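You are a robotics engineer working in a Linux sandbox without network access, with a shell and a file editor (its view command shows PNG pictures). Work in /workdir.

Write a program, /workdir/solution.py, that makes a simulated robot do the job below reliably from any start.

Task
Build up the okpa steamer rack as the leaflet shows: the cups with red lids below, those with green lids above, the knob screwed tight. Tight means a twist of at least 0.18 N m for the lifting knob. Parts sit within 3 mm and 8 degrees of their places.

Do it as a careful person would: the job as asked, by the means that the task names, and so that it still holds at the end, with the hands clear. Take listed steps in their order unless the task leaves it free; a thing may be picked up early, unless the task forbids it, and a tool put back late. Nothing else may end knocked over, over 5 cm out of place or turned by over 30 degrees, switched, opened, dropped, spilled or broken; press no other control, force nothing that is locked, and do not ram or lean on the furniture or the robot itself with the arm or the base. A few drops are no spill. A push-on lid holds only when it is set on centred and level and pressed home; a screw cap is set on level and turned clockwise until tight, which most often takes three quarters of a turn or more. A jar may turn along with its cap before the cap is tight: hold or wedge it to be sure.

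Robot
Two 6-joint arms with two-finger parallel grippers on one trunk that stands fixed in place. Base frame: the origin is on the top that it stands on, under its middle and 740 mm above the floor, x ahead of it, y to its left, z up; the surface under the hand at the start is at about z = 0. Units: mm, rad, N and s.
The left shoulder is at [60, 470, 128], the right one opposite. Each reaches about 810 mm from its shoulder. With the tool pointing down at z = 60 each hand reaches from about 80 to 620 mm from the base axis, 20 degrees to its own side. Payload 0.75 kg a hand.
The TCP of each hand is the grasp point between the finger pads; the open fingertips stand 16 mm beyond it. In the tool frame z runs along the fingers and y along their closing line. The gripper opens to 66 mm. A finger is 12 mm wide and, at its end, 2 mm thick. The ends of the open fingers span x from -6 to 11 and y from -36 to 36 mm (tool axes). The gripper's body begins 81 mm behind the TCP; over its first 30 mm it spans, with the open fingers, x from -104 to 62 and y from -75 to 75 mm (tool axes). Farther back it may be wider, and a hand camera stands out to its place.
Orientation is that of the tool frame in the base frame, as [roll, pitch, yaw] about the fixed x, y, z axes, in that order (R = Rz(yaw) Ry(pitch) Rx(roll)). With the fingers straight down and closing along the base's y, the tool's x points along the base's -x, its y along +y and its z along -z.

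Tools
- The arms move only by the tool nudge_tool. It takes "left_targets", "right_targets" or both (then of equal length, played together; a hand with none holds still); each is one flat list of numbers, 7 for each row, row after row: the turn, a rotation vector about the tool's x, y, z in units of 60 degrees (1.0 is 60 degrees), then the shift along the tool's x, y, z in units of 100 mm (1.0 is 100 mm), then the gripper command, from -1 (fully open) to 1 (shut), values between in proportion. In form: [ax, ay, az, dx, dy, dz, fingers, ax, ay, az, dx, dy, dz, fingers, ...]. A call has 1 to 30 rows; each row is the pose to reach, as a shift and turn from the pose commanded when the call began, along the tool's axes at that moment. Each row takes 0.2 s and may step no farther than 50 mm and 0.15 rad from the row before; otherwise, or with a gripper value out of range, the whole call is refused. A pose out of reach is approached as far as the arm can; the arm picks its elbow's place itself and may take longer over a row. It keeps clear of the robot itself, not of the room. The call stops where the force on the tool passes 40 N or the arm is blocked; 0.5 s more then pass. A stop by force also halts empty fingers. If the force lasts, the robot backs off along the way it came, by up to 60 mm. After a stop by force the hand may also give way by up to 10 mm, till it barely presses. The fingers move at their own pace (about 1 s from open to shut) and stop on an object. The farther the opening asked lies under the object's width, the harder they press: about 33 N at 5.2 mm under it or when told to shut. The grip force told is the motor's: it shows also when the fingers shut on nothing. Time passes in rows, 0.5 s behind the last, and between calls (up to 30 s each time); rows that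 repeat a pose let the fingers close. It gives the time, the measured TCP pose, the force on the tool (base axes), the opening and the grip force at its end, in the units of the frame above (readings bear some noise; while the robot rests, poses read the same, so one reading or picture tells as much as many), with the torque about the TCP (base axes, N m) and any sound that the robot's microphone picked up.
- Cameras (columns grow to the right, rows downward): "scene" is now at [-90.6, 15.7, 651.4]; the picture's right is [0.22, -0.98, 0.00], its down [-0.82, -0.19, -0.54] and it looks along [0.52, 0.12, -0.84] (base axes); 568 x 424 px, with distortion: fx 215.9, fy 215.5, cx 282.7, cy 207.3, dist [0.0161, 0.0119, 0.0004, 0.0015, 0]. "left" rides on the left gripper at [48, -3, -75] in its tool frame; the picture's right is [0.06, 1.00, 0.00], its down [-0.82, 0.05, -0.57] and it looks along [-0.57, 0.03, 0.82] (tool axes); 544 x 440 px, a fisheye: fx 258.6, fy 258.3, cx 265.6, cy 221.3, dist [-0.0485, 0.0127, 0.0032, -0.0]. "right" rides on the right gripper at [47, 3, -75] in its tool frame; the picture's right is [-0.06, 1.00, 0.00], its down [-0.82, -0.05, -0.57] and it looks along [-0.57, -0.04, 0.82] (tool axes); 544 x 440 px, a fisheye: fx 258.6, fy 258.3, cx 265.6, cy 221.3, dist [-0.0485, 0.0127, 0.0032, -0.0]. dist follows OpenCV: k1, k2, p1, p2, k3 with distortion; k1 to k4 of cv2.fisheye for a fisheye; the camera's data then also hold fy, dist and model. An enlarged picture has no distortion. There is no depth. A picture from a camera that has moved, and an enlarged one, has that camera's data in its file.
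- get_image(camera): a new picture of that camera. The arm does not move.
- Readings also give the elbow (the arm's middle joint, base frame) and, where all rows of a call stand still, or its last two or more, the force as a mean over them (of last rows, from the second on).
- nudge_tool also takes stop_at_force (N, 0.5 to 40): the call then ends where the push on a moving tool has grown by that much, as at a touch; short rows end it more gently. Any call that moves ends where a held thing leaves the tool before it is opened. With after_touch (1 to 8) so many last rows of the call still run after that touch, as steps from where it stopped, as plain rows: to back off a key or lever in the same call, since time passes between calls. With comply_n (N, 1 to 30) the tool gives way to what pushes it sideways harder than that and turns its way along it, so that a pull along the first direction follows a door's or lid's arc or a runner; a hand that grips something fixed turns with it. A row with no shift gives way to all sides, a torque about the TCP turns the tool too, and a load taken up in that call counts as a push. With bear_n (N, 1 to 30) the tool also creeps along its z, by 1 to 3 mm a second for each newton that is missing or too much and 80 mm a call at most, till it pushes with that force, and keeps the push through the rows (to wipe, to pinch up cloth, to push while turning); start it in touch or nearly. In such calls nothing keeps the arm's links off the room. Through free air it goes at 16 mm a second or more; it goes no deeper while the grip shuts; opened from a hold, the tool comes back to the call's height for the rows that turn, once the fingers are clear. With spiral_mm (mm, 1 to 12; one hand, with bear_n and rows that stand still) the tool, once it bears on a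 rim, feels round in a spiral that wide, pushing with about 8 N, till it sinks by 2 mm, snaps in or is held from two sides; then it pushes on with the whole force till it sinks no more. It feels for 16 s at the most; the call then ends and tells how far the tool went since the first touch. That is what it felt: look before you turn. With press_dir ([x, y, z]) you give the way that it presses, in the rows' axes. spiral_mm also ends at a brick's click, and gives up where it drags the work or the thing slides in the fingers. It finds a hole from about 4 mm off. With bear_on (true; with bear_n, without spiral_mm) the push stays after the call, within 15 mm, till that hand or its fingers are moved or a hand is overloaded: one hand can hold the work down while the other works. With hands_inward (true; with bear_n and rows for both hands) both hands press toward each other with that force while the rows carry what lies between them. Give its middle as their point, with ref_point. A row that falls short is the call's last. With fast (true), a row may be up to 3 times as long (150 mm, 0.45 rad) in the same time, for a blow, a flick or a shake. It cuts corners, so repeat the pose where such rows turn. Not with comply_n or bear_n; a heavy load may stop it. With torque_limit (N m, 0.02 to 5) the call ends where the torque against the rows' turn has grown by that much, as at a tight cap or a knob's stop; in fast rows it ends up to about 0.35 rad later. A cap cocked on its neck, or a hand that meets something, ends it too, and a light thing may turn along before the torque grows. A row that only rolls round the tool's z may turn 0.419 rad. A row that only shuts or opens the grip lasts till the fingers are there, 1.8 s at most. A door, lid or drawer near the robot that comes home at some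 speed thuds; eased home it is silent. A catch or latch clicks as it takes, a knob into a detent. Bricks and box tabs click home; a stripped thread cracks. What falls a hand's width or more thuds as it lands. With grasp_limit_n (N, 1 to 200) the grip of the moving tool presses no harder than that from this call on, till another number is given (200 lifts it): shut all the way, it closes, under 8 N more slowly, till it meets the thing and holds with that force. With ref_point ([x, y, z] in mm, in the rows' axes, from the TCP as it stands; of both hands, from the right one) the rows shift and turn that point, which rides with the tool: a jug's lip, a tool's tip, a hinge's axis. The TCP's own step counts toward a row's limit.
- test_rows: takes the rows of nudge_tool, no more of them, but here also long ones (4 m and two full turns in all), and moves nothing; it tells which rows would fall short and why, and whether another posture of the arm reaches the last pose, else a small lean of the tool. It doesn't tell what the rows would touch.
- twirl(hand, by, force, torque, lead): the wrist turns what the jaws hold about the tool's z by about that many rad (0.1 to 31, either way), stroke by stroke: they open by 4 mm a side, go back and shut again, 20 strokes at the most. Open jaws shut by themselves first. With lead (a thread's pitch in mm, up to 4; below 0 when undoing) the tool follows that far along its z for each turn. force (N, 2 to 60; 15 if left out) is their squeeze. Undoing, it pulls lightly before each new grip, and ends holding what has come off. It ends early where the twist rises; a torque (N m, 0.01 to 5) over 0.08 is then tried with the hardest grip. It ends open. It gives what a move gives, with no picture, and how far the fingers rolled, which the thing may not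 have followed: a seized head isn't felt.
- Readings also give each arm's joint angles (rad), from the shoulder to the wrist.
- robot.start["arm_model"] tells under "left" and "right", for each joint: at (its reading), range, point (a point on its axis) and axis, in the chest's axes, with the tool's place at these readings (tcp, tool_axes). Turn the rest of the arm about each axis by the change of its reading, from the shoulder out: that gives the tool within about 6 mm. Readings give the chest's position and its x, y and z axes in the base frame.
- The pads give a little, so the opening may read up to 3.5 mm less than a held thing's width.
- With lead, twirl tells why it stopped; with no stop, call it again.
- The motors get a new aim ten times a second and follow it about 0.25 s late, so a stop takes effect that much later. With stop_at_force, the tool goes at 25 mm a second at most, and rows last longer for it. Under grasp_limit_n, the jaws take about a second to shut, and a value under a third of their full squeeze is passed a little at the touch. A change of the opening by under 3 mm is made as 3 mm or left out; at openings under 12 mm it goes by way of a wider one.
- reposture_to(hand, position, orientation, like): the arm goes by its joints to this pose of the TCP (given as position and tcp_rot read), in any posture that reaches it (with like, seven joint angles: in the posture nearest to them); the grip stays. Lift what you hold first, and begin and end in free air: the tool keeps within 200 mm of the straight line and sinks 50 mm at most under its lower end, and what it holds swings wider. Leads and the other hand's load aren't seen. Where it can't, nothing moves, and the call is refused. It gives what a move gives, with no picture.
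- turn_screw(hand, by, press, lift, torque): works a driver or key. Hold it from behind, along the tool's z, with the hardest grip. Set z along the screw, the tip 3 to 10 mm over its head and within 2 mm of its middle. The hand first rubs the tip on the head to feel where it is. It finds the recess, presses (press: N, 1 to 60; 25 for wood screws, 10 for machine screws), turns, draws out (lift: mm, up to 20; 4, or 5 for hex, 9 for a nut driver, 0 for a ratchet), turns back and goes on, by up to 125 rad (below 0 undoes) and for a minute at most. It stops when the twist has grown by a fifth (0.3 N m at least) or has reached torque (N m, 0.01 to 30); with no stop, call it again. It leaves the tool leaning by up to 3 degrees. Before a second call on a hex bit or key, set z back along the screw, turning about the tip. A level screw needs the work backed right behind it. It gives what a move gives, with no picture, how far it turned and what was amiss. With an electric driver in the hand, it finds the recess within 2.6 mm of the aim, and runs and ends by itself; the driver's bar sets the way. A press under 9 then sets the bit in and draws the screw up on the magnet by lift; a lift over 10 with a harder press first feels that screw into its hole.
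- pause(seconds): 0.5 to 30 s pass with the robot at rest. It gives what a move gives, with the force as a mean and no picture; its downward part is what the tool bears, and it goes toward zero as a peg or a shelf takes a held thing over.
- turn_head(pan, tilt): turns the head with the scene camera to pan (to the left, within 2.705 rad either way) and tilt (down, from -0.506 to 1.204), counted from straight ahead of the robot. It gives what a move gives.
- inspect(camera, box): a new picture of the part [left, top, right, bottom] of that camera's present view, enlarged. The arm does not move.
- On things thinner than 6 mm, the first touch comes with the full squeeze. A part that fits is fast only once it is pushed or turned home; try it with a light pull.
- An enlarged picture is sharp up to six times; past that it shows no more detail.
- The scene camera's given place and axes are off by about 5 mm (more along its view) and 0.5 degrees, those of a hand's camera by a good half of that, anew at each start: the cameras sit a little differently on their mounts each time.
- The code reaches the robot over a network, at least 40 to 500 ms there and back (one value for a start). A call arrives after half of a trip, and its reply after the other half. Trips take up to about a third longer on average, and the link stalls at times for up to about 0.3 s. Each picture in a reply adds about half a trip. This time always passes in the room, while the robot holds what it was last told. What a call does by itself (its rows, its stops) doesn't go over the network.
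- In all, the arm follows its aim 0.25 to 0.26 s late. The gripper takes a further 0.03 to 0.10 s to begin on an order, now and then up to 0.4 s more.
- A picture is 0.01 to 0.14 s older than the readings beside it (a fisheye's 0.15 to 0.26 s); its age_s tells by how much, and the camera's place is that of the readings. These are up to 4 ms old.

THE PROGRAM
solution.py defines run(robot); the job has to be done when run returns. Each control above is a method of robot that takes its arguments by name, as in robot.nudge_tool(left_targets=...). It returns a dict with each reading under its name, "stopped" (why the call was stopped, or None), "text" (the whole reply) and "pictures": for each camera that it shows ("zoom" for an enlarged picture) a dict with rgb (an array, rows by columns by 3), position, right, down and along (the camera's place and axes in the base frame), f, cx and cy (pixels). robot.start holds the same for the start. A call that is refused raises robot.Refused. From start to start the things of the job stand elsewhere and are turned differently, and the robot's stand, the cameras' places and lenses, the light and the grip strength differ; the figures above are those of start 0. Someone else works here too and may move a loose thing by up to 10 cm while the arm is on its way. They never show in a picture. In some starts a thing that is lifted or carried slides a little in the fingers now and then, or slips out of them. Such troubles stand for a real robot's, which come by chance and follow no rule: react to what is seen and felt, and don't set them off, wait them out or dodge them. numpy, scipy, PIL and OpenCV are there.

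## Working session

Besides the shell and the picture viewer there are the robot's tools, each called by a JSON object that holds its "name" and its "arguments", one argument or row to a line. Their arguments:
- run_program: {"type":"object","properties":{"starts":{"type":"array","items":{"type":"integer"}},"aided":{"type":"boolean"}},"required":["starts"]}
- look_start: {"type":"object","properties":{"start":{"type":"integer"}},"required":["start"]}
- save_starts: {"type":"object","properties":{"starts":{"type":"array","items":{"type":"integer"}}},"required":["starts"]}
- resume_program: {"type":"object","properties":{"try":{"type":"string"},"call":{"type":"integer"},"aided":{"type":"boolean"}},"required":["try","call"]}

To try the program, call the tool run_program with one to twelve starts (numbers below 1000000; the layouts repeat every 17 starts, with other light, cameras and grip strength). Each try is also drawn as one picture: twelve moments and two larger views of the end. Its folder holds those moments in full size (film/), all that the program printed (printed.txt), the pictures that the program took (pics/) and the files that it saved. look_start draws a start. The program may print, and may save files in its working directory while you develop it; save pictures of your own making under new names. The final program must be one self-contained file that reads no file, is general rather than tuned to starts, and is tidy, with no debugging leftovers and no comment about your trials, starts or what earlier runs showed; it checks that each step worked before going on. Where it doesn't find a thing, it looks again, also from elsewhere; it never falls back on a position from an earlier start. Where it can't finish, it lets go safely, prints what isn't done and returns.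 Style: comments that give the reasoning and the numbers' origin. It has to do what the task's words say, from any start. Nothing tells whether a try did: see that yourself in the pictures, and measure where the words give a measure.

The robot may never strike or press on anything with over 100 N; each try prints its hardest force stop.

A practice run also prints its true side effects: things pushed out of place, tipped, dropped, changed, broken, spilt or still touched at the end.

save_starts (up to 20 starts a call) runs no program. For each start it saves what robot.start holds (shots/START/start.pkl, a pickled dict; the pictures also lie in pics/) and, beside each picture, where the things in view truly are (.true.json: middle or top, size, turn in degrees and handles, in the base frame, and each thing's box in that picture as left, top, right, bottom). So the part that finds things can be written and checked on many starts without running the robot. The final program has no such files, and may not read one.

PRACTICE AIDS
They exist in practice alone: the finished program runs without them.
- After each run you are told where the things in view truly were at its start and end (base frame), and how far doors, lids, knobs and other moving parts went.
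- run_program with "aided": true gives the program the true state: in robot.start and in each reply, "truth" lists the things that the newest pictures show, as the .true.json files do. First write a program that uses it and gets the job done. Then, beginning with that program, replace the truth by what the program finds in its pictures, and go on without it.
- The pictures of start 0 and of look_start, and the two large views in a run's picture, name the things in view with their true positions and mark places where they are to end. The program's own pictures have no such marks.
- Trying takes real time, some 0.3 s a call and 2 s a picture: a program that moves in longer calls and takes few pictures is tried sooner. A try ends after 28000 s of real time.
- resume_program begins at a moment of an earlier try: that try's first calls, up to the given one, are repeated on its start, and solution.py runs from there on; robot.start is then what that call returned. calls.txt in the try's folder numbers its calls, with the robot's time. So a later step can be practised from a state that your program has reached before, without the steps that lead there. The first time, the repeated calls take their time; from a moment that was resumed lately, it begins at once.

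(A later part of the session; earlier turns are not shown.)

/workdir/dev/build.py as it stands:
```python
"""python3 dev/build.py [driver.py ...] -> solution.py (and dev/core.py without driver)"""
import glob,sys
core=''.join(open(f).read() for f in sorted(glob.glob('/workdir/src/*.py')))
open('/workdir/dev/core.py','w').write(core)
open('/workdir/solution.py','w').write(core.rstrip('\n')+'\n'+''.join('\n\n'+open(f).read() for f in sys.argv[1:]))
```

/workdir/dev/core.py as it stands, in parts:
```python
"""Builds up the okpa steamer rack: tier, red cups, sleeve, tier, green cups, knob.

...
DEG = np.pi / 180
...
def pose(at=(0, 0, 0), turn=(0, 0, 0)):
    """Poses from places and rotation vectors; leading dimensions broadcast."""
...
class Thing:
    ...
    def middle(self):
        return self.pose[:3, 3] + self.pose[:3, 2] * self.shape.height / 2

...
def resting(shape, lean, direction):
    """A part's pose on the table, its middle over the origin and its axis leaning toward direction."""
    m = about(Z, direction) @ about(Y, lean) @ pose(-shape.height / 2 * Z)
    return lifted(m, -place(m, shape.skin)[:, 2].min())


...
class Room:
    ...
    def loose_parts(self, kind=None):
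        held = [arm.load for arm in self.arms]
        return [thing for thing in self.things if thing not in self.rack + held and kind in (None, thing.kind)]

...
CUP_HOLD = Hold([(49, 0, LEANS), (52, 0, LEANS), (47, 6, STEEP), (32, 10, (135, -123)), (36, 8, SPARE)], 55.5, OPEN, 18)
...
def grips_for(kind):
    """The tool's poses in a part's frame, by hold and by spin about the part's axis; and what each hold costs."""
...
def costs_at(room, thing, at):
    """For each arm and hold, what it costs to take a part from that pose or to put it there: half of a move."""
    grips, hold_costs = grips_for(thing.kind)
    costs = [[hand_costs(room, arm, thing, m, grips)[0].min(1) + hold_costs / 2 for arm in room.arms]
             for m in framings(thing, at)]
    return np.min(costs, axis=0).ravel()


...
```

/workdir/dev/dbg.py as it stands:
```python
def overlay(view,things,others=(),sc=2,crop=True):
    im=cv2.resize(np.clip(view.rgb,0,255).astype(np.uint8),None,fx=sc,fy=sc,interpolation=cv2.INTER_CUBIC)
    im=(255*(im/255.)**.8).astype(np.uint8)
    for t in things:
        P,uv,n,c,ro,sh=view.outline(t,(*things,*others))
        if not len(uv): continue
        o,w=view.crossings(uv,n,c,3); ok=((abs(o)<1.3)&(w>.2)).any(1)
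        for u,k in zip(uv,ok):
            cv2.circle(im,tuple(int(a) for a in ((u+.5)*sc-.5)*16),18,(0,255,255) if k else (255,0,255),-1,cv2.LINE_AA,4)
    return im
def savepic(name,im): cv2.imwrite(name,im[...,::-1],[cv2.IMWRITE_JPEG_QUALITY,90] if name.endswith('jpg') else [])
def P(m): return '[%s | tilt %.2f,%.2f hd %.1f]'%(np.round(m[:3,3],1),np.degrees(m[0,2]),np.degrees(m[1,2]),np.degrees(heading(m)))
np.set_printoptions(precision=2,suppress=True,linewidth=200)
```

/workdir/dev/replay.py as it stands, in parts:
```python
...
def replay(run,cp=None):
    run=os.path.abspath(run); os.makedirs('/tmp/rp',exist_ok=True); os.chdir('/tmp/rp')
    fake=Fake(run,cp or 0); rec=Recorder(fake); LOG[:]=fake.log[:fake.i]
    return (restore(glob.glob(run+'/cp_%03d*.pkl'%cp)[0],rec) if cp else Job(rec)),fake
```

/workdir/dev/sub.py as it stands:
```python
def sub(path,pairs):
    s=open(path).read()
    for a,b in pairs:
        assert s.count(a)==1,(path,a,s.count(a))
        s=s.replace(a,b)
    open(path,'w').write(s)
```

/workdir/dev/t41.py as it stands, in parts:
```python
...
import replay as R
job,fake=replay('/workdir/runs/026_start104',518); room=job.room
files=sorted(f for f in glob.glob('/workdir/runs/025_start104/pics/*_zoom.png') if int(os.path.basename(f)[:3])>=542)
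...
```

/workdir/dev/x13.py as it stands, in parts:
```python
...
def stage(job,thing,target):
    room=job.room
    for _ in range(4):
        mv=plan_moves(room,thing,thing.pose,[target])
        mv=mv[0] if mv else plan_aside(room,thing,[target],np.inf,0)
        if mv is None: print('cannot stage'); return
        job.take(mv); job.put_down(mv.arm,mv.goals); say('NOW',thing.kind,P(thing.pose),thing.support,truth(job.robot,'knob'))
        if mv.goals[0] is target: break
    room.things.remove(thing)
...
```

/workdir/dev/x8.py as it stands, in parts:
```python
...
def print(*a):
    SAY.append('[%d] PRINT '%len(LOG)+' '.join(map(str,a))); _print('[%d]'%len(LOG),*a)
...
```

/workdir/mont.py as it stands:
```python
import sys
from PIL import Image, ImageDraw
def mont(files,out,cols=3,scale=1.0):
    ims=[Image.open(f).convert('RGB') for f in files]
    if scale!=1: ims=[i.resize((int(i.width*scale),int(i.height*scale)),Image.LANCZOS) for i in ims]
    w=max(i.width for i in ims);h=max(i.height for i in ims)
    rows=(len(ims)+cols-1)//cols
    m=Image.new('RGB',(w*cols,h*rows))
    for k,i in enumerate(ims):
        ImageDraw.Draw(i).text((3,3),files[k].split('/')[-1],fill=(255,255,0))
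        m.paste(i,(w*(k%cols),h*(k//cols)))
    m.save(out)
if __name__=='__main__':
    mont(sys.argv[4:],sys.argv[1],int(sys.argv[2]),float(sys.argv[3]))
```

```bash
cd /workdir; python3 dev/build.py; cut -c1-230 runs/027_start104/say.txt | head -90
```

```text
[0] TAKE knob right cost 10.8 at [[414.9 -86.3   3.9] | tilt -0.33,-0.22 hd -145.6] lean 50 t 586 real 982 cpu 18
[6] look r drift [-0.7 -0.   1.4] [0.  0.1 0. ] | knob 0.88 by [ 3.  -0.7 -3.9] [ 0.1 -0.1  0. ]
[9] look r drift [-0.8 -1.   1. ] [ 0.1 -0.   0. ] | knob 0.86 by [ 0.1  0.  -0.2] [-0.2  0.1 -0. ]
[14] look r drift [-0.  -0.9 -0.1] [0. 0. 0.] | load 0.84 by [ 0.4  0.3 -1.1] [-0.1 -0.1  0.1]
[14] width 33.8
[18] look r drift [-0.6  0.8 -0.4] [ 0. -0. -0.] | load 0.85 by [-1.1 -0.8  0.2] [-0.1  0.1  0.1]
[23] look r drift [-1.3 -1.4  2.3] [-0.1  0.1 -0. ] | knob 0.91 by [ 1.9  2.8 -6.8] [-0.  -0.  -0.4]
[23] NOW knob [[ 124.6 -188.5   10.7] | tilt -57.29,0.35 hd -90.4] 0.9122807 [('lifting k', [115.0, -187.0, 17.0], 90.0, 90)]
[23] TAKE knob right cost 9.8 at [[ 124.6 -188.5   10.7] | tilt -57.29,0.35 hd -0.4] lean -130 t 670 real 1075 cpu 23
[28] look r drift [ 1.8 -0.5  0.1] [-0.  -0.1 -0. ] | knob 0.91 by [1.6 0.4 1.7] [ 0.   0.1 -0.1]
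[31] look r drift [ 2.6 -0.6  1. ] [-0.  -0.1 -0.1] | knob 0.94 by [-0.   0.1 -0.1] [0.  0.1 0.2]
[36] look r drift [ 1.  -0.5 -0. ] [-0.  -0.1  0. ] | load 0.95 by [-0.6 -0.2 -4.4] [-0.  -0.2  0. ]
[36] width 35.1
[41] look r drift [-0.3 -2.5 -0.3] [ 0. -0.  0.] | load 0.86 by [ 2.6  0.9 -1.1] [ 0.1  0.4 -0.1]
[46] look r drift [-0.3  0.2  0.4] [-0.  0.  0.] | knob 0.97 by [ 0.7 -0.5 -0.3] [ 0.1 -0.  -0. ]
[46] NOW knob [[451.7   3.5  27.7] | tilt 0.04,0.14 hd 90.0] 0.9713916 [('lifting k', [457.0, 4.0, 14.0], -155.0, 180)]
[59] SEEN missing [] sightings [7, 7] s(289,73,79) k(449,3,18 t179)
[59] TAKE knob right cost 10.1 at [[449.1   3.5  32.4] | tilt 0.01,0.08 hd -98.2] lean -130 t 709 real 1176 cpu 48
[63] look r drift [-1.4  0.2  0.7] [0.  0.1 0. ] | knob 0.94 by [ 1.7 -0.  -3.7] [ 0.1 -0.  -0. ]
[66] look r drift [-1.4 -0.7  2. ] [0. 0. 0.] | knob 0.93 by [ 0.2 -0.1 -0.3] [-0.  0.  0.]
[71] look r drift [ 0.6 -2.7  0.2] [-0. -0. -0.] | load 0.89 by [-0.8  0.  -1.4] [-0.3  0.6  0.3]
[71] width 33.6
[76] look r drift [-0.4  0.7 -0.5] [ 0.   0.1 -0. ] | load 0.96 by [-1.4  0.1  5.4] [ 0.1  0.5 -0.3]
[81] look r drift [-0.   2.3  2.9] [ 0.1 -0.1 -0. ] | knob 0.98 by [ 0.1 -3.7 -7.6] [-0.   0.3  1.2]
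[81] BACK knob [[  96.1 -133.7    9.9] | tilt 57.28,1.17 hd -87.8] 0.9802733 [('lifting k', [113.0, -135.0, 17.0], -89.0, 90)]
[81] PRINT case done (451, 4) (180, 0)
[81] TAKE knob right cost 12.6 at [[  96.1 -133.7    9.9] | tilt 57.28,1.17 hd -178.8] lean 180 t 764 real 1244 cpu 50
[85] look r drift [ 1.2 -0.9 -1.1] [-0.1 -0.   0. ] | knob 0.96 by [-0.1 -1.6  3.7] [ 0.  -0.1 -0.4]
[88] look r drift [ 1.  -0.6 -2.1] [-0. -0.  0.] | knob 0.95 by [-0.1  0.   0.3] [ 0.  -0.1 -0. ]
[93] look r drift [-0.   0.4 -0.1] [ 0. -0.  0.] | load 1.00 by [-1.3  0.2 -0. ] [ 0.1 -0.  -0.2]
[93] width 27.3
[97] look r drift [-0.  -1.7 -0.2] [-0.  0.  0.] | load 0.96 by [ 1.7  0.  -1.1] [-0.1  0.  -0.1]
[102] look r drift [-0.6 -1.5  1.2] [-0.1  0.1 -0. ] | knob 0.67 by [ 1.2  1.9 -0.6] [ 0.  -0.   0.3]
[102] PRINT T the knob did not stay where it was set down
[114] SEEN missing [] sightings [7, 7] s(289,73,79) k(441,32,16 t89)
[114] TAKE knob right cost 13.3 at [[427.2  32.8  16.8] | tilt 57.30,0.15 hd 0.1] lean 180 t 797 real 1323 cpu 70
[118] look r drift [ 1.  -1.   1.4] [-0.1 -0.  -0. ] | knob 0.67 by [ 1.   0.3 -0.4] [ 0.  -0.   0.1]
[122] PRINT T the knob is no longer where it was
[190] SEEN missing [] sightings [7, 7] s(289,73,79) k(436,40,21 t89)
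[201] SEEN missing [] sightings [7, 7] s(289,73,79) k(437,40,21 t89)
[201] TAKE knob right cost 14.6 at [[423.2  39.2  21.1] | tilt 57.09,4.83 hd 4.8] lean 180 t 931 real 1605 cpu 164
[205] look r drift [-0.1  1.2  2.4] [ 0.1 -0.   0. ] | knob 0.62 by [ 3.7 -5.2 -2.2] [ 0.   0.  -2.1]
[209] PRINT Looking again: the knob is no longer where it was.
[278] SEEN missing [] sightings [7, 7] s(289,73,79) k(436,41,21 t89)
[278] TAKE knob right cost 15.3 at [[423.  40.  21.] | tilt 57.15,4.15 hd 4.2] lean 180 t 983 real 1892 cpu 259
[282] look r drift [-0.4  1.3  2.5] [0.1 0.1 0. ] | knob 0.64 by [ 4.3 -5.7 -2.5] [ 0.  -0.1 -2.1]
[285] PRINT Looking again: the knob is no longer where it was.
[353] SEEN missing [] sightings [7, 7] s(289,73,79) k(437,40,20 t89)
[353] TAKE knob right cost 15.8 at [[423.4  39.4  20.9] | tilt 57.13,4.38 hd 4.4] lean 180 t 1125 real 2180 cpu 357
[357] look r drift [-0.2  0.9  2. ] [0.1 0.  0. ] | knob 0.65 by [ 3.5 -5.1 -1.7] [ 0. -0. -2.]
[360] look r drift [-0.7  0.5  2. ] [ 0.  -0.   0.1] | knob 0.85 by [-0.6  0.  -0.8] [-0.   0.1 -0.3]
[365] look r drift [ 0.4 -1.4  0.2] [-0. -0. -0.] | load 0.96 by [ 0.6  0.  -0.4] [0.2 0.  0.2]
[365] width 27.3
[369] look r drift [0. 0. 0.] [-0.  0.  0.] | load 0.98 by [-0.4  0.2  0.3] [ 0.  -0.  -0.1]
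[374] look r drift [1.1 0.8 1.4] [ 0.1 -0.1 -0. ] | knob 1.00 by [-1.1 -0.8 -1.4] [-0. -0.  0.]
[374] TAKE knob right cost 6.8 at [[  99.  -120.9   16. ] | tilt 40.54,-40.49 hd -45.0] lean -45 t 1276 real 2258 cpu 359
[378] look r drift [ 1.1 -0.5 -0.3] [-0.  -0.1 -0. ] | knob 0.92 by [-0.6 -1.3 -1.1] [-0.1 -0.1 -0.1]
[381] look r drift [ 1.6 -0.3 -0.9] [-0.  -0.1  0. ] | knob 0.89 by [-0.1 -0.1  0.1] [-0. -0.  0.]
[384] STOP nudge_tool stopped in row 8 (right hand): the held thing left the tool; the commanded pose is now the measured one
[384] PRINT Looking again: the right arm stopped short: stopped in row 8 (right hand): the held thing left the tool; the commanded pose is now the measured one.
[529] SEEN missing ['knob'] sightings [7, 7] s(289,73,79)
[529] PRINT Looking again: no grip takes the knob anywhere.
[540] SEEN missing [] sightings [7, 7] s(289,73,79) k(16,-60,21 t89)
[540] PRINT Looking again: no grip takes the knob anywhere.
[551] SEEN missing [] sightings [7, 7] s(289,73,79) k(16,-60,21 t89)
[551] PRINT Looking again: no grip takes the knob anywhere.
[562] SEEN missing [] sightings [7, 7] s(289,73,79) k(16,-60,21 t89)
[562] PRINT Looking again: no grip takes the knob anywhere.
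[573] SEEN missing [] sightings [7, 7] s(289,73,79) k(16,-60,21 t89)
[573] PRINT Looking again: no grip takes the knob anywhere.
[584] SEEN missing [] sightings [7, 7] s(289,73,79) k(16,-60,21 t89)
[584] PRINT Looking again: no grip takes the knob anywhere.
[584] PRINT Not done: knob, tightening the knob.
[584] PRINT real 2702 cpu 488
```

```bash
cd /workdir && p=runs/027_start104; python3 mont.py /tmp/a.png 1 1.0 $p/look_102.jpg $p/look_118.jpg $p/look_205.jpg
```

```text
(no output)
```

View /tmp/a.png

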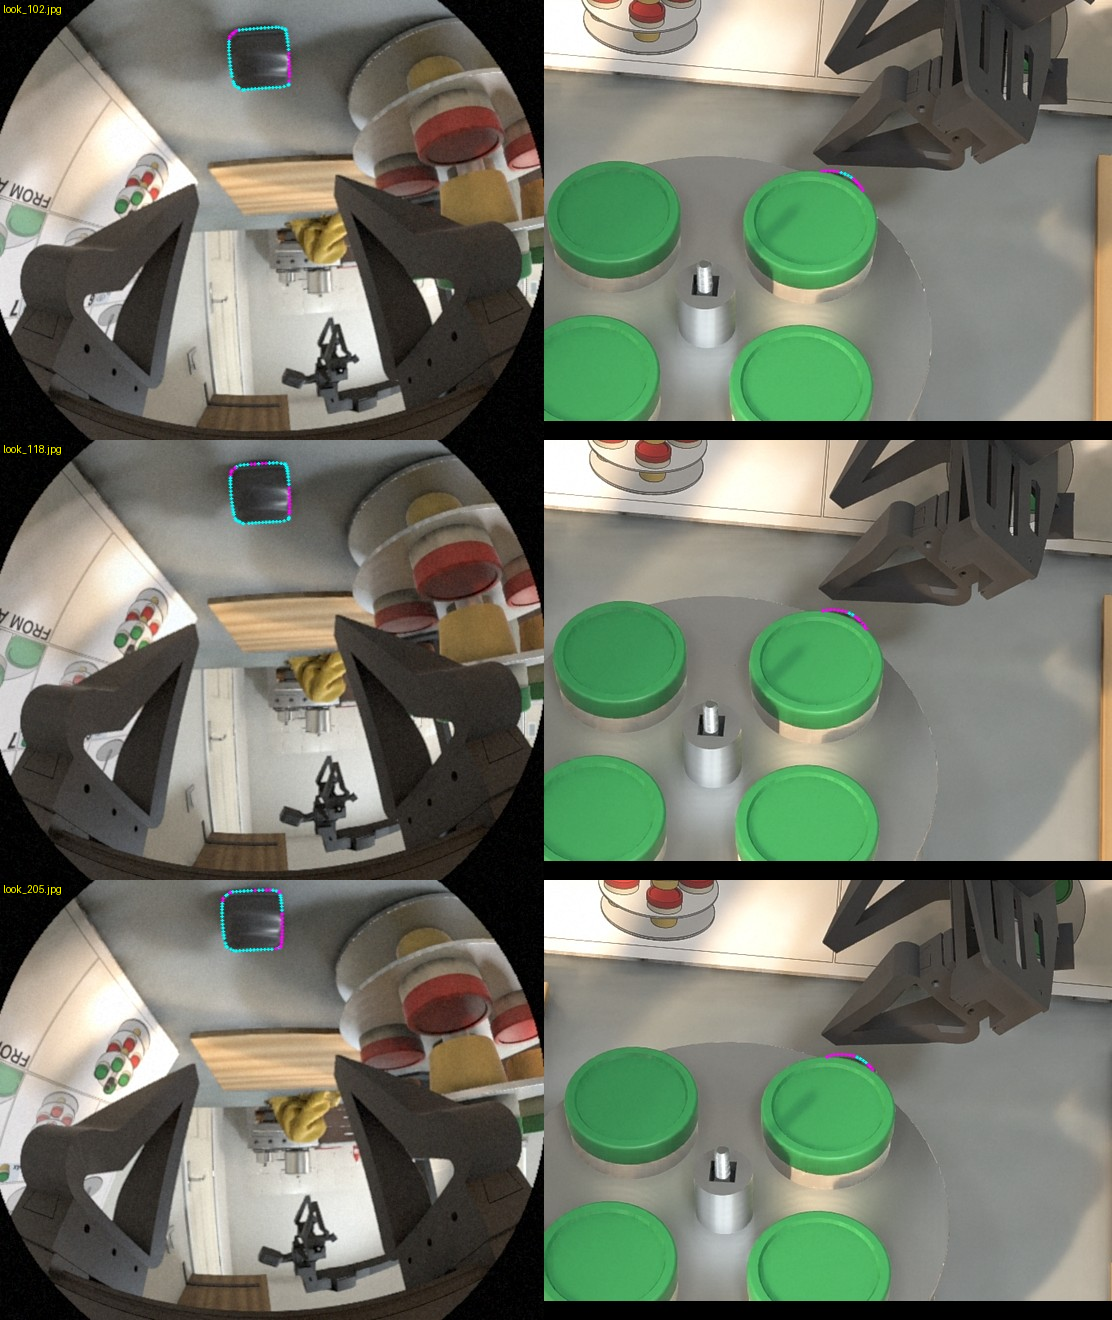

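```bash
cd /workdir/dev && cat > t43.py <<'EOF'
from t39 import *
job,fake=replay('/workdir/runs/026_start104',489); room=job.room
thing=room.loose_parts('green cup')[0]; print([(t.kind,t.middle.round()) for t in room.loose_parts()])
grips,hc=grips_for('green cup'); leans=[l for s in CUP_HOLD.seats for l in s[2]]
for xy in ((440,20),(470,140),(440,100),(500,-20),(170,110),(160,60)):
    for way in [(180,0)]+[(75,a) for a in range(0,360,45)]:
        c=costs_at(room,thing,pose((*xy,0))@resting(thing.shape,way[0]*DEG,way[1]*DEG)).reshape(2,-1)
        old,new=c[:,:-8].min(),c[:,-8:].min()
        if new<old: print(xy,way,'old %.0f new %.0f lean'%(old,new),leans[-8:][c[:,-8:].min(0).argmin()])
EOF
python3 t43.py
```

```text
[('green cup', array([ 110., -192.,   26.])), ('knob', array([415., -86.,  18.]))]
(440, 20) (75, 90) old inf new 13 lean 110
(440, 20) (75, 135) old inf new 9 lean -105
(440, 20) (75, 225) old inf new 17 lean -60
(470, 140) (180, 0) old 8 new 7 lean -155
(440, 100) (180, 0) old 8 new 8 lean -155
(440, 100) (75, 0) old 11 new 9 lean -60
(440, 100) (75, 135) old inf new 15 lean -75
(440, 100) (75, 225) old 16 new 7 lean -105
(500, -20) (180, 0) old 9 new 9 lean -155
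(500, -20) (75, 0) old inf new 7 lean -105
(500, -20) (75, 45) old inf new 7 lean 110
(500, -20) (75, 90) old 9 new 9 lean -105
(500, -20) (75, 315) old 12 new 9 lean 110
(170, 110) (75, 315) old 10 new 10 lean 110
(160, 60) (75, 0) old 11 new 8 lean 110
```

```bash
cd /workdir && cat > /tmp/case.py <<'EOF'
RESUME='/workdir/runs/026_start104/cp_489.pkl'
CASES=[((500,-20),(75,0)),((470,140),(180,0)),((440,20),(75,135))]
EOF
sed -i "s/truth(job.robot,'knob')/[x for x in truth(job.robot,thing.kind[:4] if 'thing' in dir() else mv.thing.kind[:4]) if x[1][2]<40]/g" dev/x13.py; python3 dev/build.py /tmp/case.py dev/dbg.py dev/rec.py dev/x8.py dev/x13.py; python3 -c "import solution"
```

```text
(no output)
```

{"name": "resume_program", "arguments": {
  "try": "026_start104",
  "call": 489,
  "aided": true
}}

```text
start 104: the program ran to its end; ended at 1228 s after 358 calls; force stops 0; side effects: none; picture: runs/028_start104/film.png
truly, at the start (base frame, mm): steamer stand middle [293.0, 74.0, 80.0], turned 3.0 degrees; steamer tier middle [466.0, 395.0, 24.0], turned -84.0 degrees; red okpa cup middle [250.0, 460.0, 35.0], turned 62.0 degrees; red okpa cup middle [228.0, -261.0, 35.0], turned 130.0 degrees; red okpa cup middle [162.0, 233.0, 26.0], turned 119.0 degrees; red okpa cup middle [481.0, 48.0, 26.0], turned -66.0 degrees; steamer tier middle [432.0, -328.0, 24.0], turned 26.0 degrees; green okpa cup middle [227.0, -349.0, 35.0], turned 90.0 degrees; green okpa cup middle [118.0, 328.0, 26.0], turned -85.0 degrees; green okpa cup middle [205.0, -130.0, 35.0], turned 128.0 degrees; green okpa cup middle [501.0, -56.0, 26.0], turned -90.0 degrees; spacer sleeve middle [468.0, 153.0, 20.0], turned 5.0 degrees; lifting knob middle [423.0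, -86.0, 14.0], turned -46.0 degrees; yellow t-shirt middle [300.0, 644.0, 35.0], its own corners (two of the hem, then the upper outer ends) [[295.0, 563.0, 2.0], [277.0, 639.0, 1.0], [398.0, 660.0, 1.0], [227.0, 583.0, 3.0]], the middle of its top edge [353.0, 736.0, 2.0], 17% lying open; right cup board middle [350.0, -247.0, 5.0], turned -90.0 degrees; left cup board middle [351.0, 341.0, 5.0], turned -88.0 degrees
truly, at the end (base frame, mm): steamer stand middle [293.0, 75.0, 80.0], turned 2.0 degrees; steamer tier middle [293.0, 75.0, 60.0], turned -178.0 degrees; red okpa cup middle [337.0, 35.0, 44.0], turned 10.0 degrees; red okpa cup middle [252.0, 31.0, 44.0], turned 175.0 degrees; red okpa cup middle [250.0, 116.0, 44.0], turned 123.0 degrees; steamer tier middle [293.0, 75.0, 130.0], turned 91.0 degrees; green okpa cup middle [335.0, 118.0, 114.0], turned -140.0 degrees; green okpa cup middle [251.0, 117.0, 114.0], turned -83.0 degrees; green okpa cup middle [335.0, 35.0, 114.0], turned 76.0 degrees; green okpa cup middle [253.0, 33.0, 114.0], turned -69.0 degrees; lifting knob middle [293.0, 75.0, 159.0], turned -69.0 degrees; yellow t-shirt middle [300.0, 644.0, 35.0], its own corners (two of the hem, then the upper outer ends) [[295.0, 563.0, 2.0], [277.0, 639.0, 1.0], [398.0, 660.0, 1.0], [227.0, 583.0, 3.0]], the middle of its top edge [353.0, 736.0, 2.0], 17% lying open; left cup board middle [351.0, 341.0, 5.0], turned -88.0 degrees; right cup board middle [350.0, -247.0, 5.0], turned -90.0 degrees
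[81] case done (500, -20) (75, 0)
[168] case done (470, 140) (180, 0)
[226] case done (440, 20) (75, 135)
[358] The rack is built and its knob is tight.
[358] real 2211 cpu 205
```

```bash
cd /workdir && python3 dev/build.py; grep -E "TAKE|NOW|BACK|SEEN|width|PRINT|STOP|SOUND" runs/028_start104/say.txt | cut -c1-200; grep -o "cup [01]\.[0-9]*\|load [01]\.[0-9]*" runs/028_start104/say.txt | sort -k2 | head -8 | tr '\n' ' '
```

```text
[0] TAKE green cup right cost 2.8 at [[ 109.9 -191.6    0.3] | tilt -0.24,0.19 hd 142.0] lean -30 t 578 real 843 cpu 20
[13] width 54.8
[23] NOW green cup [[ 101.3 -101.6   19.4] | tilt -39.44,-38.96 hd 178.1] 0.9580301 [('green okp', [88.0, -120.0, 25.0], 161.0, 75)]
[23] TAKE green cup right cost 13.5 at [[ 101.3 -101.6   19.4] | tilt -39.44,-38.96 hd -135.4] lean -105 t 630 real 917 cpu 21
[35] width 55.0
[45] NOW green cup [[475.4 -17.   18.6] | tilt 55.31,4.00 hd 48.7] 0.89089537 [('green okp', [506.0, -14.0, 25.0], -59.0, 75)]
[59] SEEN missing [] sightings [7, 7] s(289,73,79) k(414,-86,17) g(500,-15,24 t75)
[59] TAKE green cup right cost 13.7 at [[475.8 -17.1  18.2] | tilt 55.21,4.29 hd 4.4] lean -105 t 667 real 1023 cpu 65
[72] width 55.0
[81] BACK green cup [[  93.1 -147.    19. ] | tilt 39.26,39.21 hd -2.0] 0.9942649 [('green okp', [115.0, -130.0, 26.0], -29.0, 75)]
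[81] PRINT case done (500, -20) (75, 0)
[81] TAKE green cup left cost 4.4 at [[  93.1 -147.    19. ] | tilt 39.26,39.21 hd 45.0] lean -45 t 669 real 1112 cpu 87
[96] width 54.6
[106] NOW green cup [[ 88.2 252.1  18.8] | tilt 55.49,1.32 hd -0.0] 0.9863595 [('green okp', [116.0, 253.0, 26.0], -75.0, 75)]
[107] TAKE green cup left cost 16.2 at [[ 88.2 252.1  18.8] | tilt 55.49,1.32 hd 1.4] lean -123 t 790 real 1189 cpu 89
[120] width 55.0
[130] NOW green cup [[470.5 139.3  51.1] | tilt -0.23,-0.10 hd -90.0] 0.8768274 [('green okp', [474.0, 141.0, 26.0], -44.0, 180)]
[143] SEEN missing [] sightings [7, 7] s(289,73,79) k(414,-86,17) g(471,139,24 t178)
[143] TAKE green cup left cost 16.6 at [[472.  139.5  50.1] | tilt -1.84,-0.27 hd 8.4] lean -123 t 828 real 1311 cpu 131
[155] width 55.2
[165] BACK green cup [[ 88.2 253.   19.5] | tilt 55.55,1.87 hd -88.2] 0.9939684 [('green okp', [116.0, 255.0, 26.0], -73.0, 75)]
[168] PRINT case done (470, 140) (180, 0)
[169] TAKE green cup left cost 27.4 at [[ 88.2 253.   19.5] | tilt 55.55,1.87 hd 1.9] lean -60 t 894 real 1412 cpu 133
[181] width 55.0
[191] NOW green cup [[455.6  -1.1  17.7] | tilt -40.28,37.95 hd -157.9] 0.98540103 [('green okp', [441.0, 17.0, 26.0], 77.0, 75)]
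[204] SEEN missing [] sightings [7, 7] s(289,73,79) k(415,-86,17) g(433,16,28 t74)
[204] TAKE green cup right cost 16.7 at [[452.1  -0.8  21.6] | tilt -40.53,37.59 hd 137.2] lean -105 t 931 real 1521 cpu 180
[216] width 55.0
[226] BACK green cup [[  93.4 -148.1   19.2] | tilt 39.70,38.77 hd 91.7] 0.9856832 [('green okp', [116.0, -131.0, 26.0], 23.0, 75)]
[226] PRINT case done (440, 20) (75, 135)
[239] SEEN missing [] sightings [7, 7] s(289,73,79) k(415,-86,17) g(111,-130,24 t75)
[239] TAKE green cup left cost 5.0 at [[  93.8 -148.    18.6] | tilt 39.64,38.83 hd 44.4] lean -45 t 1010 real 1623 cpu 184
[252] width 54.6
[271] TAKE knob right cost 4.3 at [[415.3 -86.4   3.4] | tilt -0.55,-0.33 hd -149.3] lean 45 t 1009 real 1731 cpu 193
[284] width 34.0
[358] PRINT The rack is built and its knob is tight.
[358] PRINT real 2211 cpu 205
load 0.74 load 0.76 load 0.83 load 0.86 cup 0.88 cup 0.88 load 0.88 load 0.88 
```

```bash
cd /workdir && awk 'length>120 {print FILENAME": "FNR": "length}' src/*.py; ls src dev; python3 dev/build.py; wc solution.py; cat dev/build.py
```

```text
src/c_vision.py: 300: 122
dev:
an1.py
an2.py
an3.py
an4.py
an5.py
an6.py
an7.py
an8.py
an9.py
build.py
calls.py
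col.py
core.py
core_old.py
dbg.py
grips.py
kin0.py
lay.py
moves.py
plot.py
rec.py
replay.py
sub.py
t1.py
t10.py
t11.py
t12.py
t13.py
t14.py
t15.py
t16.py
t17.py
t18.py
t19.py
t2.py
t20.py
t21.py
t22.py
t23.py
t24.py
t25.py
t26.py
t27.py
t28.py
t29.py
t3.py
t30.py
t31.py
t32.py
t33.py
t34.py
t35.py
t36.py
t37.py
t38.py
t39.py
t4.py
t40.py
t41.py
t42.py
t43.py
t5.py
t6.py
t7.py
t8.py
t9.py
vis0.py
x1.py
x10.py
x11.py
x12.py
x13.py
x2.py
x3.py
x4.py
x5.py
x6.py
x7.py
x8.py
x9.py
x_base.py

src:
a_geometry.py
b_shapes.py
c_vision.py
d_arm.py
e_room.py
f_plan.py
g_job.py
 1768 12050 90753 solution.py
"""python3 dev/build.py [driver.py ...] -> solution.py (and dev/core.py without driver)"""
import glob,sys
core=''.join(open(f).read() for f in sorted(glob.glob('/workdir/src/*.py')))
open('/workdir/dev/core.py','w').write(core)
open('/workdir/solution.py','w').write(core.rstrip('\n')+'\n'+''.join('\n\n'+open(f).read() for f in sys.argv[1:]))
```

```bash
cd /workdir && sed -n 280,345p src/c_vision.py
```

```text
def on_floor(view, thing, floor, others):
    """A part's pose if it rests at that height: within 20 mm of where it was, it is shifted to fit the view."""
    probe = Thing(thing.shape, lifted(thing.pose, floor - thing.skin[:, 2].min()))
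    align(view, probe, 20, [other for other in others if other is not thing])
    return probe.pose


def bore_score(views, end, others):
    """How well the knob's bore shows in its face at the pose end, or NaN if no view is good enough to tell."""
    scores = []
    for view in views:
        _, uv, normals, colours, _, shown = view.outline(Thing(BORE, end), others)
        # Seen at under 30 degrees, the face mirrors the room and its rim crowds the bore.
        if shown > .9 and unit((view.pose - end)[:3, 3]) @ end[:3, 2] > .5:
            scores.append(view.slide(uv, normals, colours, 5)[0])
    return max(scores, default=np.nan)


def turn_over(views, thing, others):
    """The knob's outline is alike both ways up, so its pose is reversed where its ends belie it. Tells whether it was."""
    if thing.kind != 'knob':
        return False
    top, bottom = thing.pose @ pose(thing.shape.height * Z), thing.pose @ about(X, np.pi)
    # The bore scores over 0.9, the plain top under 0.35.
    wrong = bore_score(views, top, others) > .7 or bore_score(views, bottom, others) < .4
    if wrong:
        thing.pose = top @ about(X, np.pi)
    return wrong


def guess(view, kind, floor, spot, span, ways, others=None):
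    """Tries a part lying in some ways at the height floor, within span mm of spot: the best score and its part."""
    found = []
    for lean, direction in ways:
        thing = Thing(SHAPES[kind], pose((*spot[:2], floor)) @ resting(SHAPES[kind], lean, direction), kind)
        found.append((align(view, thing, span, others) - .04 * (lean > 0), thing))      # in doubt it stands
    return max(found, key=lambda pair: pair[0])


def peaks(plan, depth, least, apart, height=0):
    """The deepest spots in a map of depths over a plan view, so far apart, as places at that height."""
    eye, spots = plan.pose[:3, 3], []
    while depth.max() > least:
        v, u = np.unravel_index(depth.argmax(), depth.shape)
        spots.append(eye[:2] - ((u, v) - plan.centre)[::-1] * (eye[2] - height) / plan.focal[0])
        cv2.circle(depth, (int(u), int(v)), int(apart / GRAIN), 0, -1)
    return spots


def depth_in(mask):
    return GRAIN * cv2.distanceTransform(mask.astype(np.uint8), cv2.DIST_L2, 3)


def spots_for(plan, kind, floor):
    """Where to look for a part, how far round each place, and lying in which ways."""
    span = 110 if SHAPES[kind].radius > 50 else 50
    everywhere = itertools.product(*(np.arange(low + span, high, 2 * span) for low, high in TABLE.T))
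    if 'cup' not in kind:
        return [(spot, span, ways_to_lie(kind)) for spot in everywhere]
    lids = plan.colours[RED if 'red' in kind else GREEN] > .5       # they give a cup away, unless it is upturned
    lids = peaks(plan, depth_in(lids), 3, 35, floor + 35)           # a lid seen edge on is still 11 mm wide
    return [(spot, 40, ways_to_lie(kind)) for spot in lids] + [(spot, span, [(np.pi, 0)]) for spot in everywhere]
```

```bash
cd /workdir && cat src/g_job.py
```

```text
# --------------------------------------------------------------------- job

# Postures for Arm.posture. Parked, a hand hides none of the table from the scene camera.
# The lookouts pass over all the parts, and move every joint well, so that its zero can be told from the others'.
PARK = (0, 270, 260, 0, 0)
LOOKOUTS = [(10, 300, 230, 0, 0), (5, 380, 190, 10, 80), (30, 330, 220, -10, -90), (55, 420, 240, 15, -100),
            (60, 450, 230, 35, 0), (62, 440, 235, 0, 110), (80, 280, 210, -5, 50), (20, 350, 190, 30, 0),
            (45, 480, 240, 20, 0)]
PITCH = 1.0     # of the stud's thread
STROKE = 4.6    # leaves the wrist, which turns 6.1 in all, room for the last twist
SNUG = .12      # the twist that shows the knob to be down; it runs down its thread with less than 0.1
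TWIST = .35     # well over the 0.18 asked, as friction blurs the reading; and under the 0.5 that the rack stands unheld


def parked(arm, q):
    return abs(q - arm.posture(*PARK)).max() < .1


class Job:
    def __init__(self, robot):
        self.robot, self.room = robot, Room(robot)
        self.tight = False

    def travel(self, arm, q):
        """Takes an arm through the air to q, with the other one parked. A tight way goes by its own parking place."""
        if not parked(arm, q):
            for other in self.room.arms:
                if other is not arm:
                    self.park(other)
            if len(arm.sightings) >= 5:
                self.room.check_rack()
        arm.rise()
        spare, way = way_to(self.room, arm, q)
        if spare < 0 and not parked(arm, q):
            self.park(arm)
            spare, way = way_to(self.room, arm, q)
        if spare < -10:
            raise Trouble(f'there is no free way for the {arm.name} arm')
        arm.hover = None
        arm.follow(way, rest=3)
        arm.hover = arm.tool(q)

    def park(self, arm):
        if not parked(arm, arm.q):
            self.travel(arm, arm.posture(*PARK))

    def tour(self, arm, wanted):
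        """Looks round with a hand's camera, till the arm is calibrated and no wanted part is missing."""
        room = self.room
        for lookout in LOOKOUTS:
            calibrated = len(arm.sightings) >= 7
            if calibrated and not set(wanted) & set(room.missing()):
                break
            if way_to(room, arm, arm.posture(*lookout))[0] < 0:
                continue
            self.travel(arm, arm.posture(*lookout))
            view = room.hand_view(arm)
            if not calibrated:
                covariance = locate(view, wide(room.things))
                if covariance is None:
                    continue
                arm.learn(view.pose, covariance)
            room.search(plan_view([view]), [view])
        if not parked(arm, arm.q):
            self.park(arm)
            room.survey()       # the tour took a while

    def look_over(self):
        """Finds out how things stand: at the start, and after anything went wrong."""
        room = self.room
        for arm in sorted(room.arms, key=lambda arm: -abs(arm.q - arm.posture(*PARK)).max()):
            arm.note(self.robot.pause(seconds=1))       # fingers that lost their part have shut by now
            if arm.load and arm.width < width_in(arm.load, arm.grip) - 6:
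                room.things.remove(arm.load)
                arm.load = None
            if not arm.load and arm.opening == 0:
                arm.jaws(min(arm.width + 20, OPEN))
            self.park(arm)
        room.doubtful = []
        room.survey()
        if not room.rack:
            raise Trouble('the stand is not to be seen')
        if not any(arm.sightings for arm in room.arms):
            room.set_level()
        for arm in room.arms:
            if not any(arm.load for arm in room.arms):
                self.tour(arm, [room.next_kind()] if len(room.rack) > 1 else PARTS)
            if len(arm.sightings) < 5:
                raise Trouble(f'the {arm.name} hand has not seen enough to be calibrated')
        for thing in room.loose_parts():
            room.accept(thing)

    def take(self, move):
        room, arm, thing, hold = self.room, move.arm, move.thing, HOLDS[move.thing.kind]
        thing.pose = thing.origin = move.start
        arm.opening = hold.opening
        self.travel(arm, arm.joints(backed(thing.pose @ move.grip, rise_for(room, thing.pose))))
        for height, doubt in ((32, 3), (0, .7)):
            drift = room.look(arm, thing, doubt)
            if thing.support < room.enough():
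                room.things.remove(thing)
                room.gone.append(thing.middle)
                arm.rise()
                view = room.hand_view(arm)      # it may have gone where the rack hides it from the scene camera
                room.search(plan_view([view]), [view])
                raise Trouble(f'the {thing.kind} is no longer where it was')
            goal = backed(drift @ thing.pose @ move.grip, height)
            arm.follow(arm.line(goal, 12))
        arm.trim(goal, 1.5)
        arm.jaws(0, hold.force)
        if abs(arm.width - width_in(thing, move.grip)) > 4:
            raise Trouble(f'the fingers closed to {arm.width:.0f} mm on the {thing.kind}')
        arm.load, arm.grip = thing, move.grip
        arm.rise()
        room.look(arm, thing, 2)

    def sight(self, arm):
        """Measures the load against the rack; returns the pose of what is to hold it."""
        room = self.room
        room.look(arm, arm.load, rack=True)
        if not room.rack_shows() or arm.load.support < room.enough() - .15:     # the fingers shade it
            raise Trouble(f'the rack or the {arm.load.kind} over it is not where it was')
        return room.carrier().pose

    def thread(self, arm, seat, narrows, through):
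        """Gets the load over the stud, by dips. It must be truest at the height narrows, and get below through."""
        def height():
            return (inv(self.room.rack[0].pose) @ arm.load.pose)[2, 3]

        entry = lifted(seat, narrows - seat[2, 3])
        entered = arm.joints(self.sight(arm) @ entry @ arm.grip)
        arm.follow(arm.arc(arm.dipped(entered, narrows - STUD_TOP - 21), stride=5))     # 21 mm over the stud
        arm.dip(7)      # this takes up the shoulder's play, which shakes the other joints loose
        for _ in range(3):
            if arm.trim(self.sight(arm) @ entry @ arm.grip, .8):
                break
        # Where it catches, it is slid about under the dip's light push: 8 mm press with some 12 N.
        for x, y, turn in ((0, 0, 0), (0, 0, 0), (1.5, 0, 3), (-1.5, 0, -3), (0, 1.5, 3), (0, -1.5, -3)):
            aim = pose((x, y, 0), (0, 0, turn * DEG)) @ entry @ arm.grip
            while height() > through:
                arm.trim(self.room.rack[0].pose @ aim, .8)
                if arm.dip(8) < 2.5:
                    break
            if height() <= through:
                return
            self.sight(arm)
        raise Trouble(f'the {arm.load.kind} does not go onto the rod')

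    def lower(self, arm, goal):
        """Lowers the load till it rests."""
        for _ in range(3):
            arm.follow(arm.line(lifted(goal, -2) @ arm.grip, 6))
            if (arm.load.pose - goal)[2, 3] < 1.5:
                break

    def square_up(self, arm):
        """A tier has 3 degrees of play either way, which is 3 mm at its cups. The cup in the fingers turns it true."""
        for _ in range(3):
            tier = self.sight(arm)
            askew = wrap(heading(inv(self.room.rack[0].pose) @ tier), np.pi / 2)
            if abs(askew) < .7 * DEG:
                break
            arm.trim(pose(askew * np.cross((arm.load.pose - tier)[:3, 3], Z)) @ arm.tool(), .5)

    def let_go(self, arm, goal):
        thing, arm.load = arm.load, None
        arm.jaws(HOLDS[thing.kind].opening)
        thing.pose = goal
        arm.rise()

    def put_in(self, arm, goal):
        """Puts the load into its place in the rack."""
        room, thing, carrier = self.room, arm.load, self.room.carrier()
        seat = inv(carrier.pose) @ goal
        self.travel(arm, arm.joints(lifted(goal, rise_for(room, goal)) @ arm.grip))
        if thing.kind == 'knob':
            self.thread(arm, seat, STUD_TOP, THREAD_TOP + 4)
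        elif on_rod(room, goal):
            self.thread(arm, seat, ROD_TOP, SQUARE_TOP - 3)
        else:
            arm.follow(arm.line(self.sight(arm) @ lifted(seat, CUP_SHOULDER + 12) @ arm.grip, 12))
            arm.trim(self.sight(arm) @ lifted(seat, CUP_SHOULDER + 12) @ arm.grip, 2)
        if carrier.kind == 'tier':
            # A cup is not pressed down, or the opening fingers would land on the tier and drag it round.
            self.lower(arm, carrier.pose @ lifted(seat, 3))
            self.square_up(arm)
        else:
            self.lower(arm, carrier.pose @ seat)
        self.let_go(arm, carrier.pose @ seat)
        room.look(arm, thing, 1, rack=True)
        if not room.accept(thing):
            raise Trouble(f'the {thing.kind} does not sit in its place')

    def put_down(self, arm, goals=()):
        """Sets the load down outside the rack: at one of the goals, or else wherever it can."""
        room, thing = self.room, arm.load
        goal = plan_put(room, arm, goals)
        if goal is None:
            goal = plan_put(room, arm, [thing.origin, *rests(room, thing, any_way=True)])
        if goal is None:
            raise Trouble(f'there is no place to set the {thing.kind} down')
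        self.travel(arm, arm.joints(backed(goal @ arm.grip, rise_for(room, goal))))
        room.look(arm, thing)
        self.lower(arm, goal)
        self.let_go(arm, goal)
        room.look(arm, thing, 2)
        if thing.support < room.enough():
            raise Trouble(f'the {thing.kind} did not stay where it was set down')

    def add_part(self):
        """Moves one part: into the rack if it can."""
        room = self.room
        arm, goals = next((arm for arm in room.arms if arm.load), None), room.places()
        if arm is None:
            if not room.loose_parts(room.next_kind()):
                room.settle_for(room.next_kind())
            move = plan_next(room, room.setbacks)
            self.take(move)
            arm, goals = move.arm, move.goals
        elif room.setbacks % 2 == 0:        # a second failure with this grip: the part is better taken anew
            return self.put_down(arm)
        goal = plan_put(room, arm, room.places()) if arm.load.kind == room.next_kind() else None
        if goal is None:
            self.put_down(arm, goals)
        else:
            self.put_in(arm, goal)

    def straddle(self, arm):
        """Sets the open fingers round the knob, along its axis. They lean only as far as the reach demands."""
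        room = self.room

        def tool(height, lean):
            at = place(room.rack[-1].pose, (ROD_TOP + 24 + height - room.rack[-1].seat[2, 3]) * Z)[0]
            x, y, _ = at - arm.foot[:3, 3]
            return pose(at, np.arctan2(y, x) * Z) @ about(Y, -lean * DEG) @ DOWN

        leans = [lean for lean in range(0, 12, 2) if stretch(arm, arm.joints(tool(0, lean))) < REACH]
        if not leans:
            raise Trouble('the knob is too far off to be turned')
        arm.opening = HOLDS['knob'].opening
        self.travel(arm, arm.joints(tool(45, leans[0] + 10)))
        for height in (18, 0):
            drift = room.look(arm, rack=True)
            if not room.rack_shows():
                raise Trouble('the rack is not where it was')
            goal = drift @ tool(height, leans[0] + height / 4.5)
            arm.follow(arm.line(goal, 6))
        arm.trim(goal, 1)

    def stroke(self, arm, angle):
        """Grips the knob anew and turns it, clockwise if angle is positive. Tells whether it met resistance."""
        knob = self.room.rack[-1]
        arm.jaws(48)
        arm.roll(-angle / 2 - arm.q[5])
        arm.jaws(0, 15 if angle > 0 else 200)
        before = arm.q[5]
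        resists = arm.roll(angle, .2, torque_limit=SNUG if angle > 0 else 2 * TWIST)
        knob.seat[2, 3] = np.clip(knob.seat[2, 3] - PITCH * (arm.q[5] - before) / (2 * np.pi), ROD_TOP, THREAD_TOP)
        return resists

    def knob_is_down(self, arm):
        room, knob = self.room, self.room.rack[-1]
        room.look(arm, rack=True)
        knob.seat[2, 3] = (inv(room.rack[0].pose) @ knob.pose)[2, 3]
        return room.rack_shows() and knob.seat[2, 3] < ROD_TOP + 1.5

    def tighten(self):
        """Runs the knob down its six turns, sees that it bears on the hub, and only then twists it hard."""
        room = self.room
        arm = min(room.arms, key=lambda arm: norm((room.rack[0].pose - arm.foot)[:2, 3]))
        self.straddle(arm)
        if not any(self.stroke(arm, STROKE) and self.knob_is_down(arm) for _ in range(12)):
            for _ in range(int((THREAD_TOP - room.rack[-1].seat[2, 3]) / PITCH * 2 * np.pi / STROKE) + 1):
                self.stroke(arm, -STROKE)       # it may have started askew; undone, it settles on the stud anew
            raise Trouble('the knob does not run down')
        arm.jaws(0)
        twisted = arm.roll(.7, .03, torque_limit=TWIST - .03 * min(room.setbacks, 4))
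        arm.jaws(48)
        arm.roll(-arm.q[5])
        if not twisted:
            raise Trouble('the knob, the rack or the grip gave way before the twist was reached')
        self.tight = True
        self.park(arm)
        room.check_rack()

    def work(self):
        unsure = True
        for _ in range(60):     # 13 steps, and a good allowance for detours and second tries
            try:
                if unsure:
                    self.look_over()
                    unsure = False
                if self.room.next_kind():
                    self.add_part()
                elif not self.tight:
                    self.tighten()
                else:
                    return
            except (Trouble, self.robot.Refused) as trouble:
                print(f'Looking again: {trouble}.')
                unsure = True
                self.room.setbacks += 1
                if self.room.setbacks > 8:
                    return

    def leave(self):
        """Lets go safely and takes the hands clear."""
        for arm in self.room.arms:
            try:
                if arm.load:
                    self.put_down(arm)
                self.park(arm)
            except (Trouble, self.robot.Refused) as trouble:
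                print(f'The {arm.name} hand could not be cleared: {trouble}.')


def run(robot):
    job = Job(robot)
    job.work()
    job.leave()
    left = ORDER[max(len(job.room.rack) - 1, 0):] + ['tightening the knob'] * (not job.tight)
    print('Not done: ' + ', '.join(left) + '.' if left else 'The rack is built and its knob is tight.')
```

```bash
cd /workdir && PYTHONPATH=$PYTHONPATH:dev python3 - <<'E'
from sub import sub
sub('src/c_vision.py',[('''"""The knob's outline is alike both ways up, so its pose is reversed where its ends belie it. Tells whether it was."""''','''"""The knob's outline is alike both ways up, so its pose is reversed if its ends belie it. Tells whether it was."""''')])
E
python3 dev/build.py; awk 'length>120 {print FILENAME": "FNR": "length}' solution.py; python3 -c "import ast;ast.parse(open('/workdir/solution.py').read())"; md5sum solution.py; cp solution.py /tmp/sol_029.py; tail -5 solution.py
```

```text
6a82bd5f0caf616c082558a6f82470da  solution.py
    job = Job(robot)
    job.work()
    job.leave()
    left = ORDER[max(len(job.room.rack) - 1, 0):] + ['tightening the knob'] * (not job.tight)
    print('Not done: ' + ', '.join(left) + '.' if left else 'The rack is built and its knob is tight.')
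```

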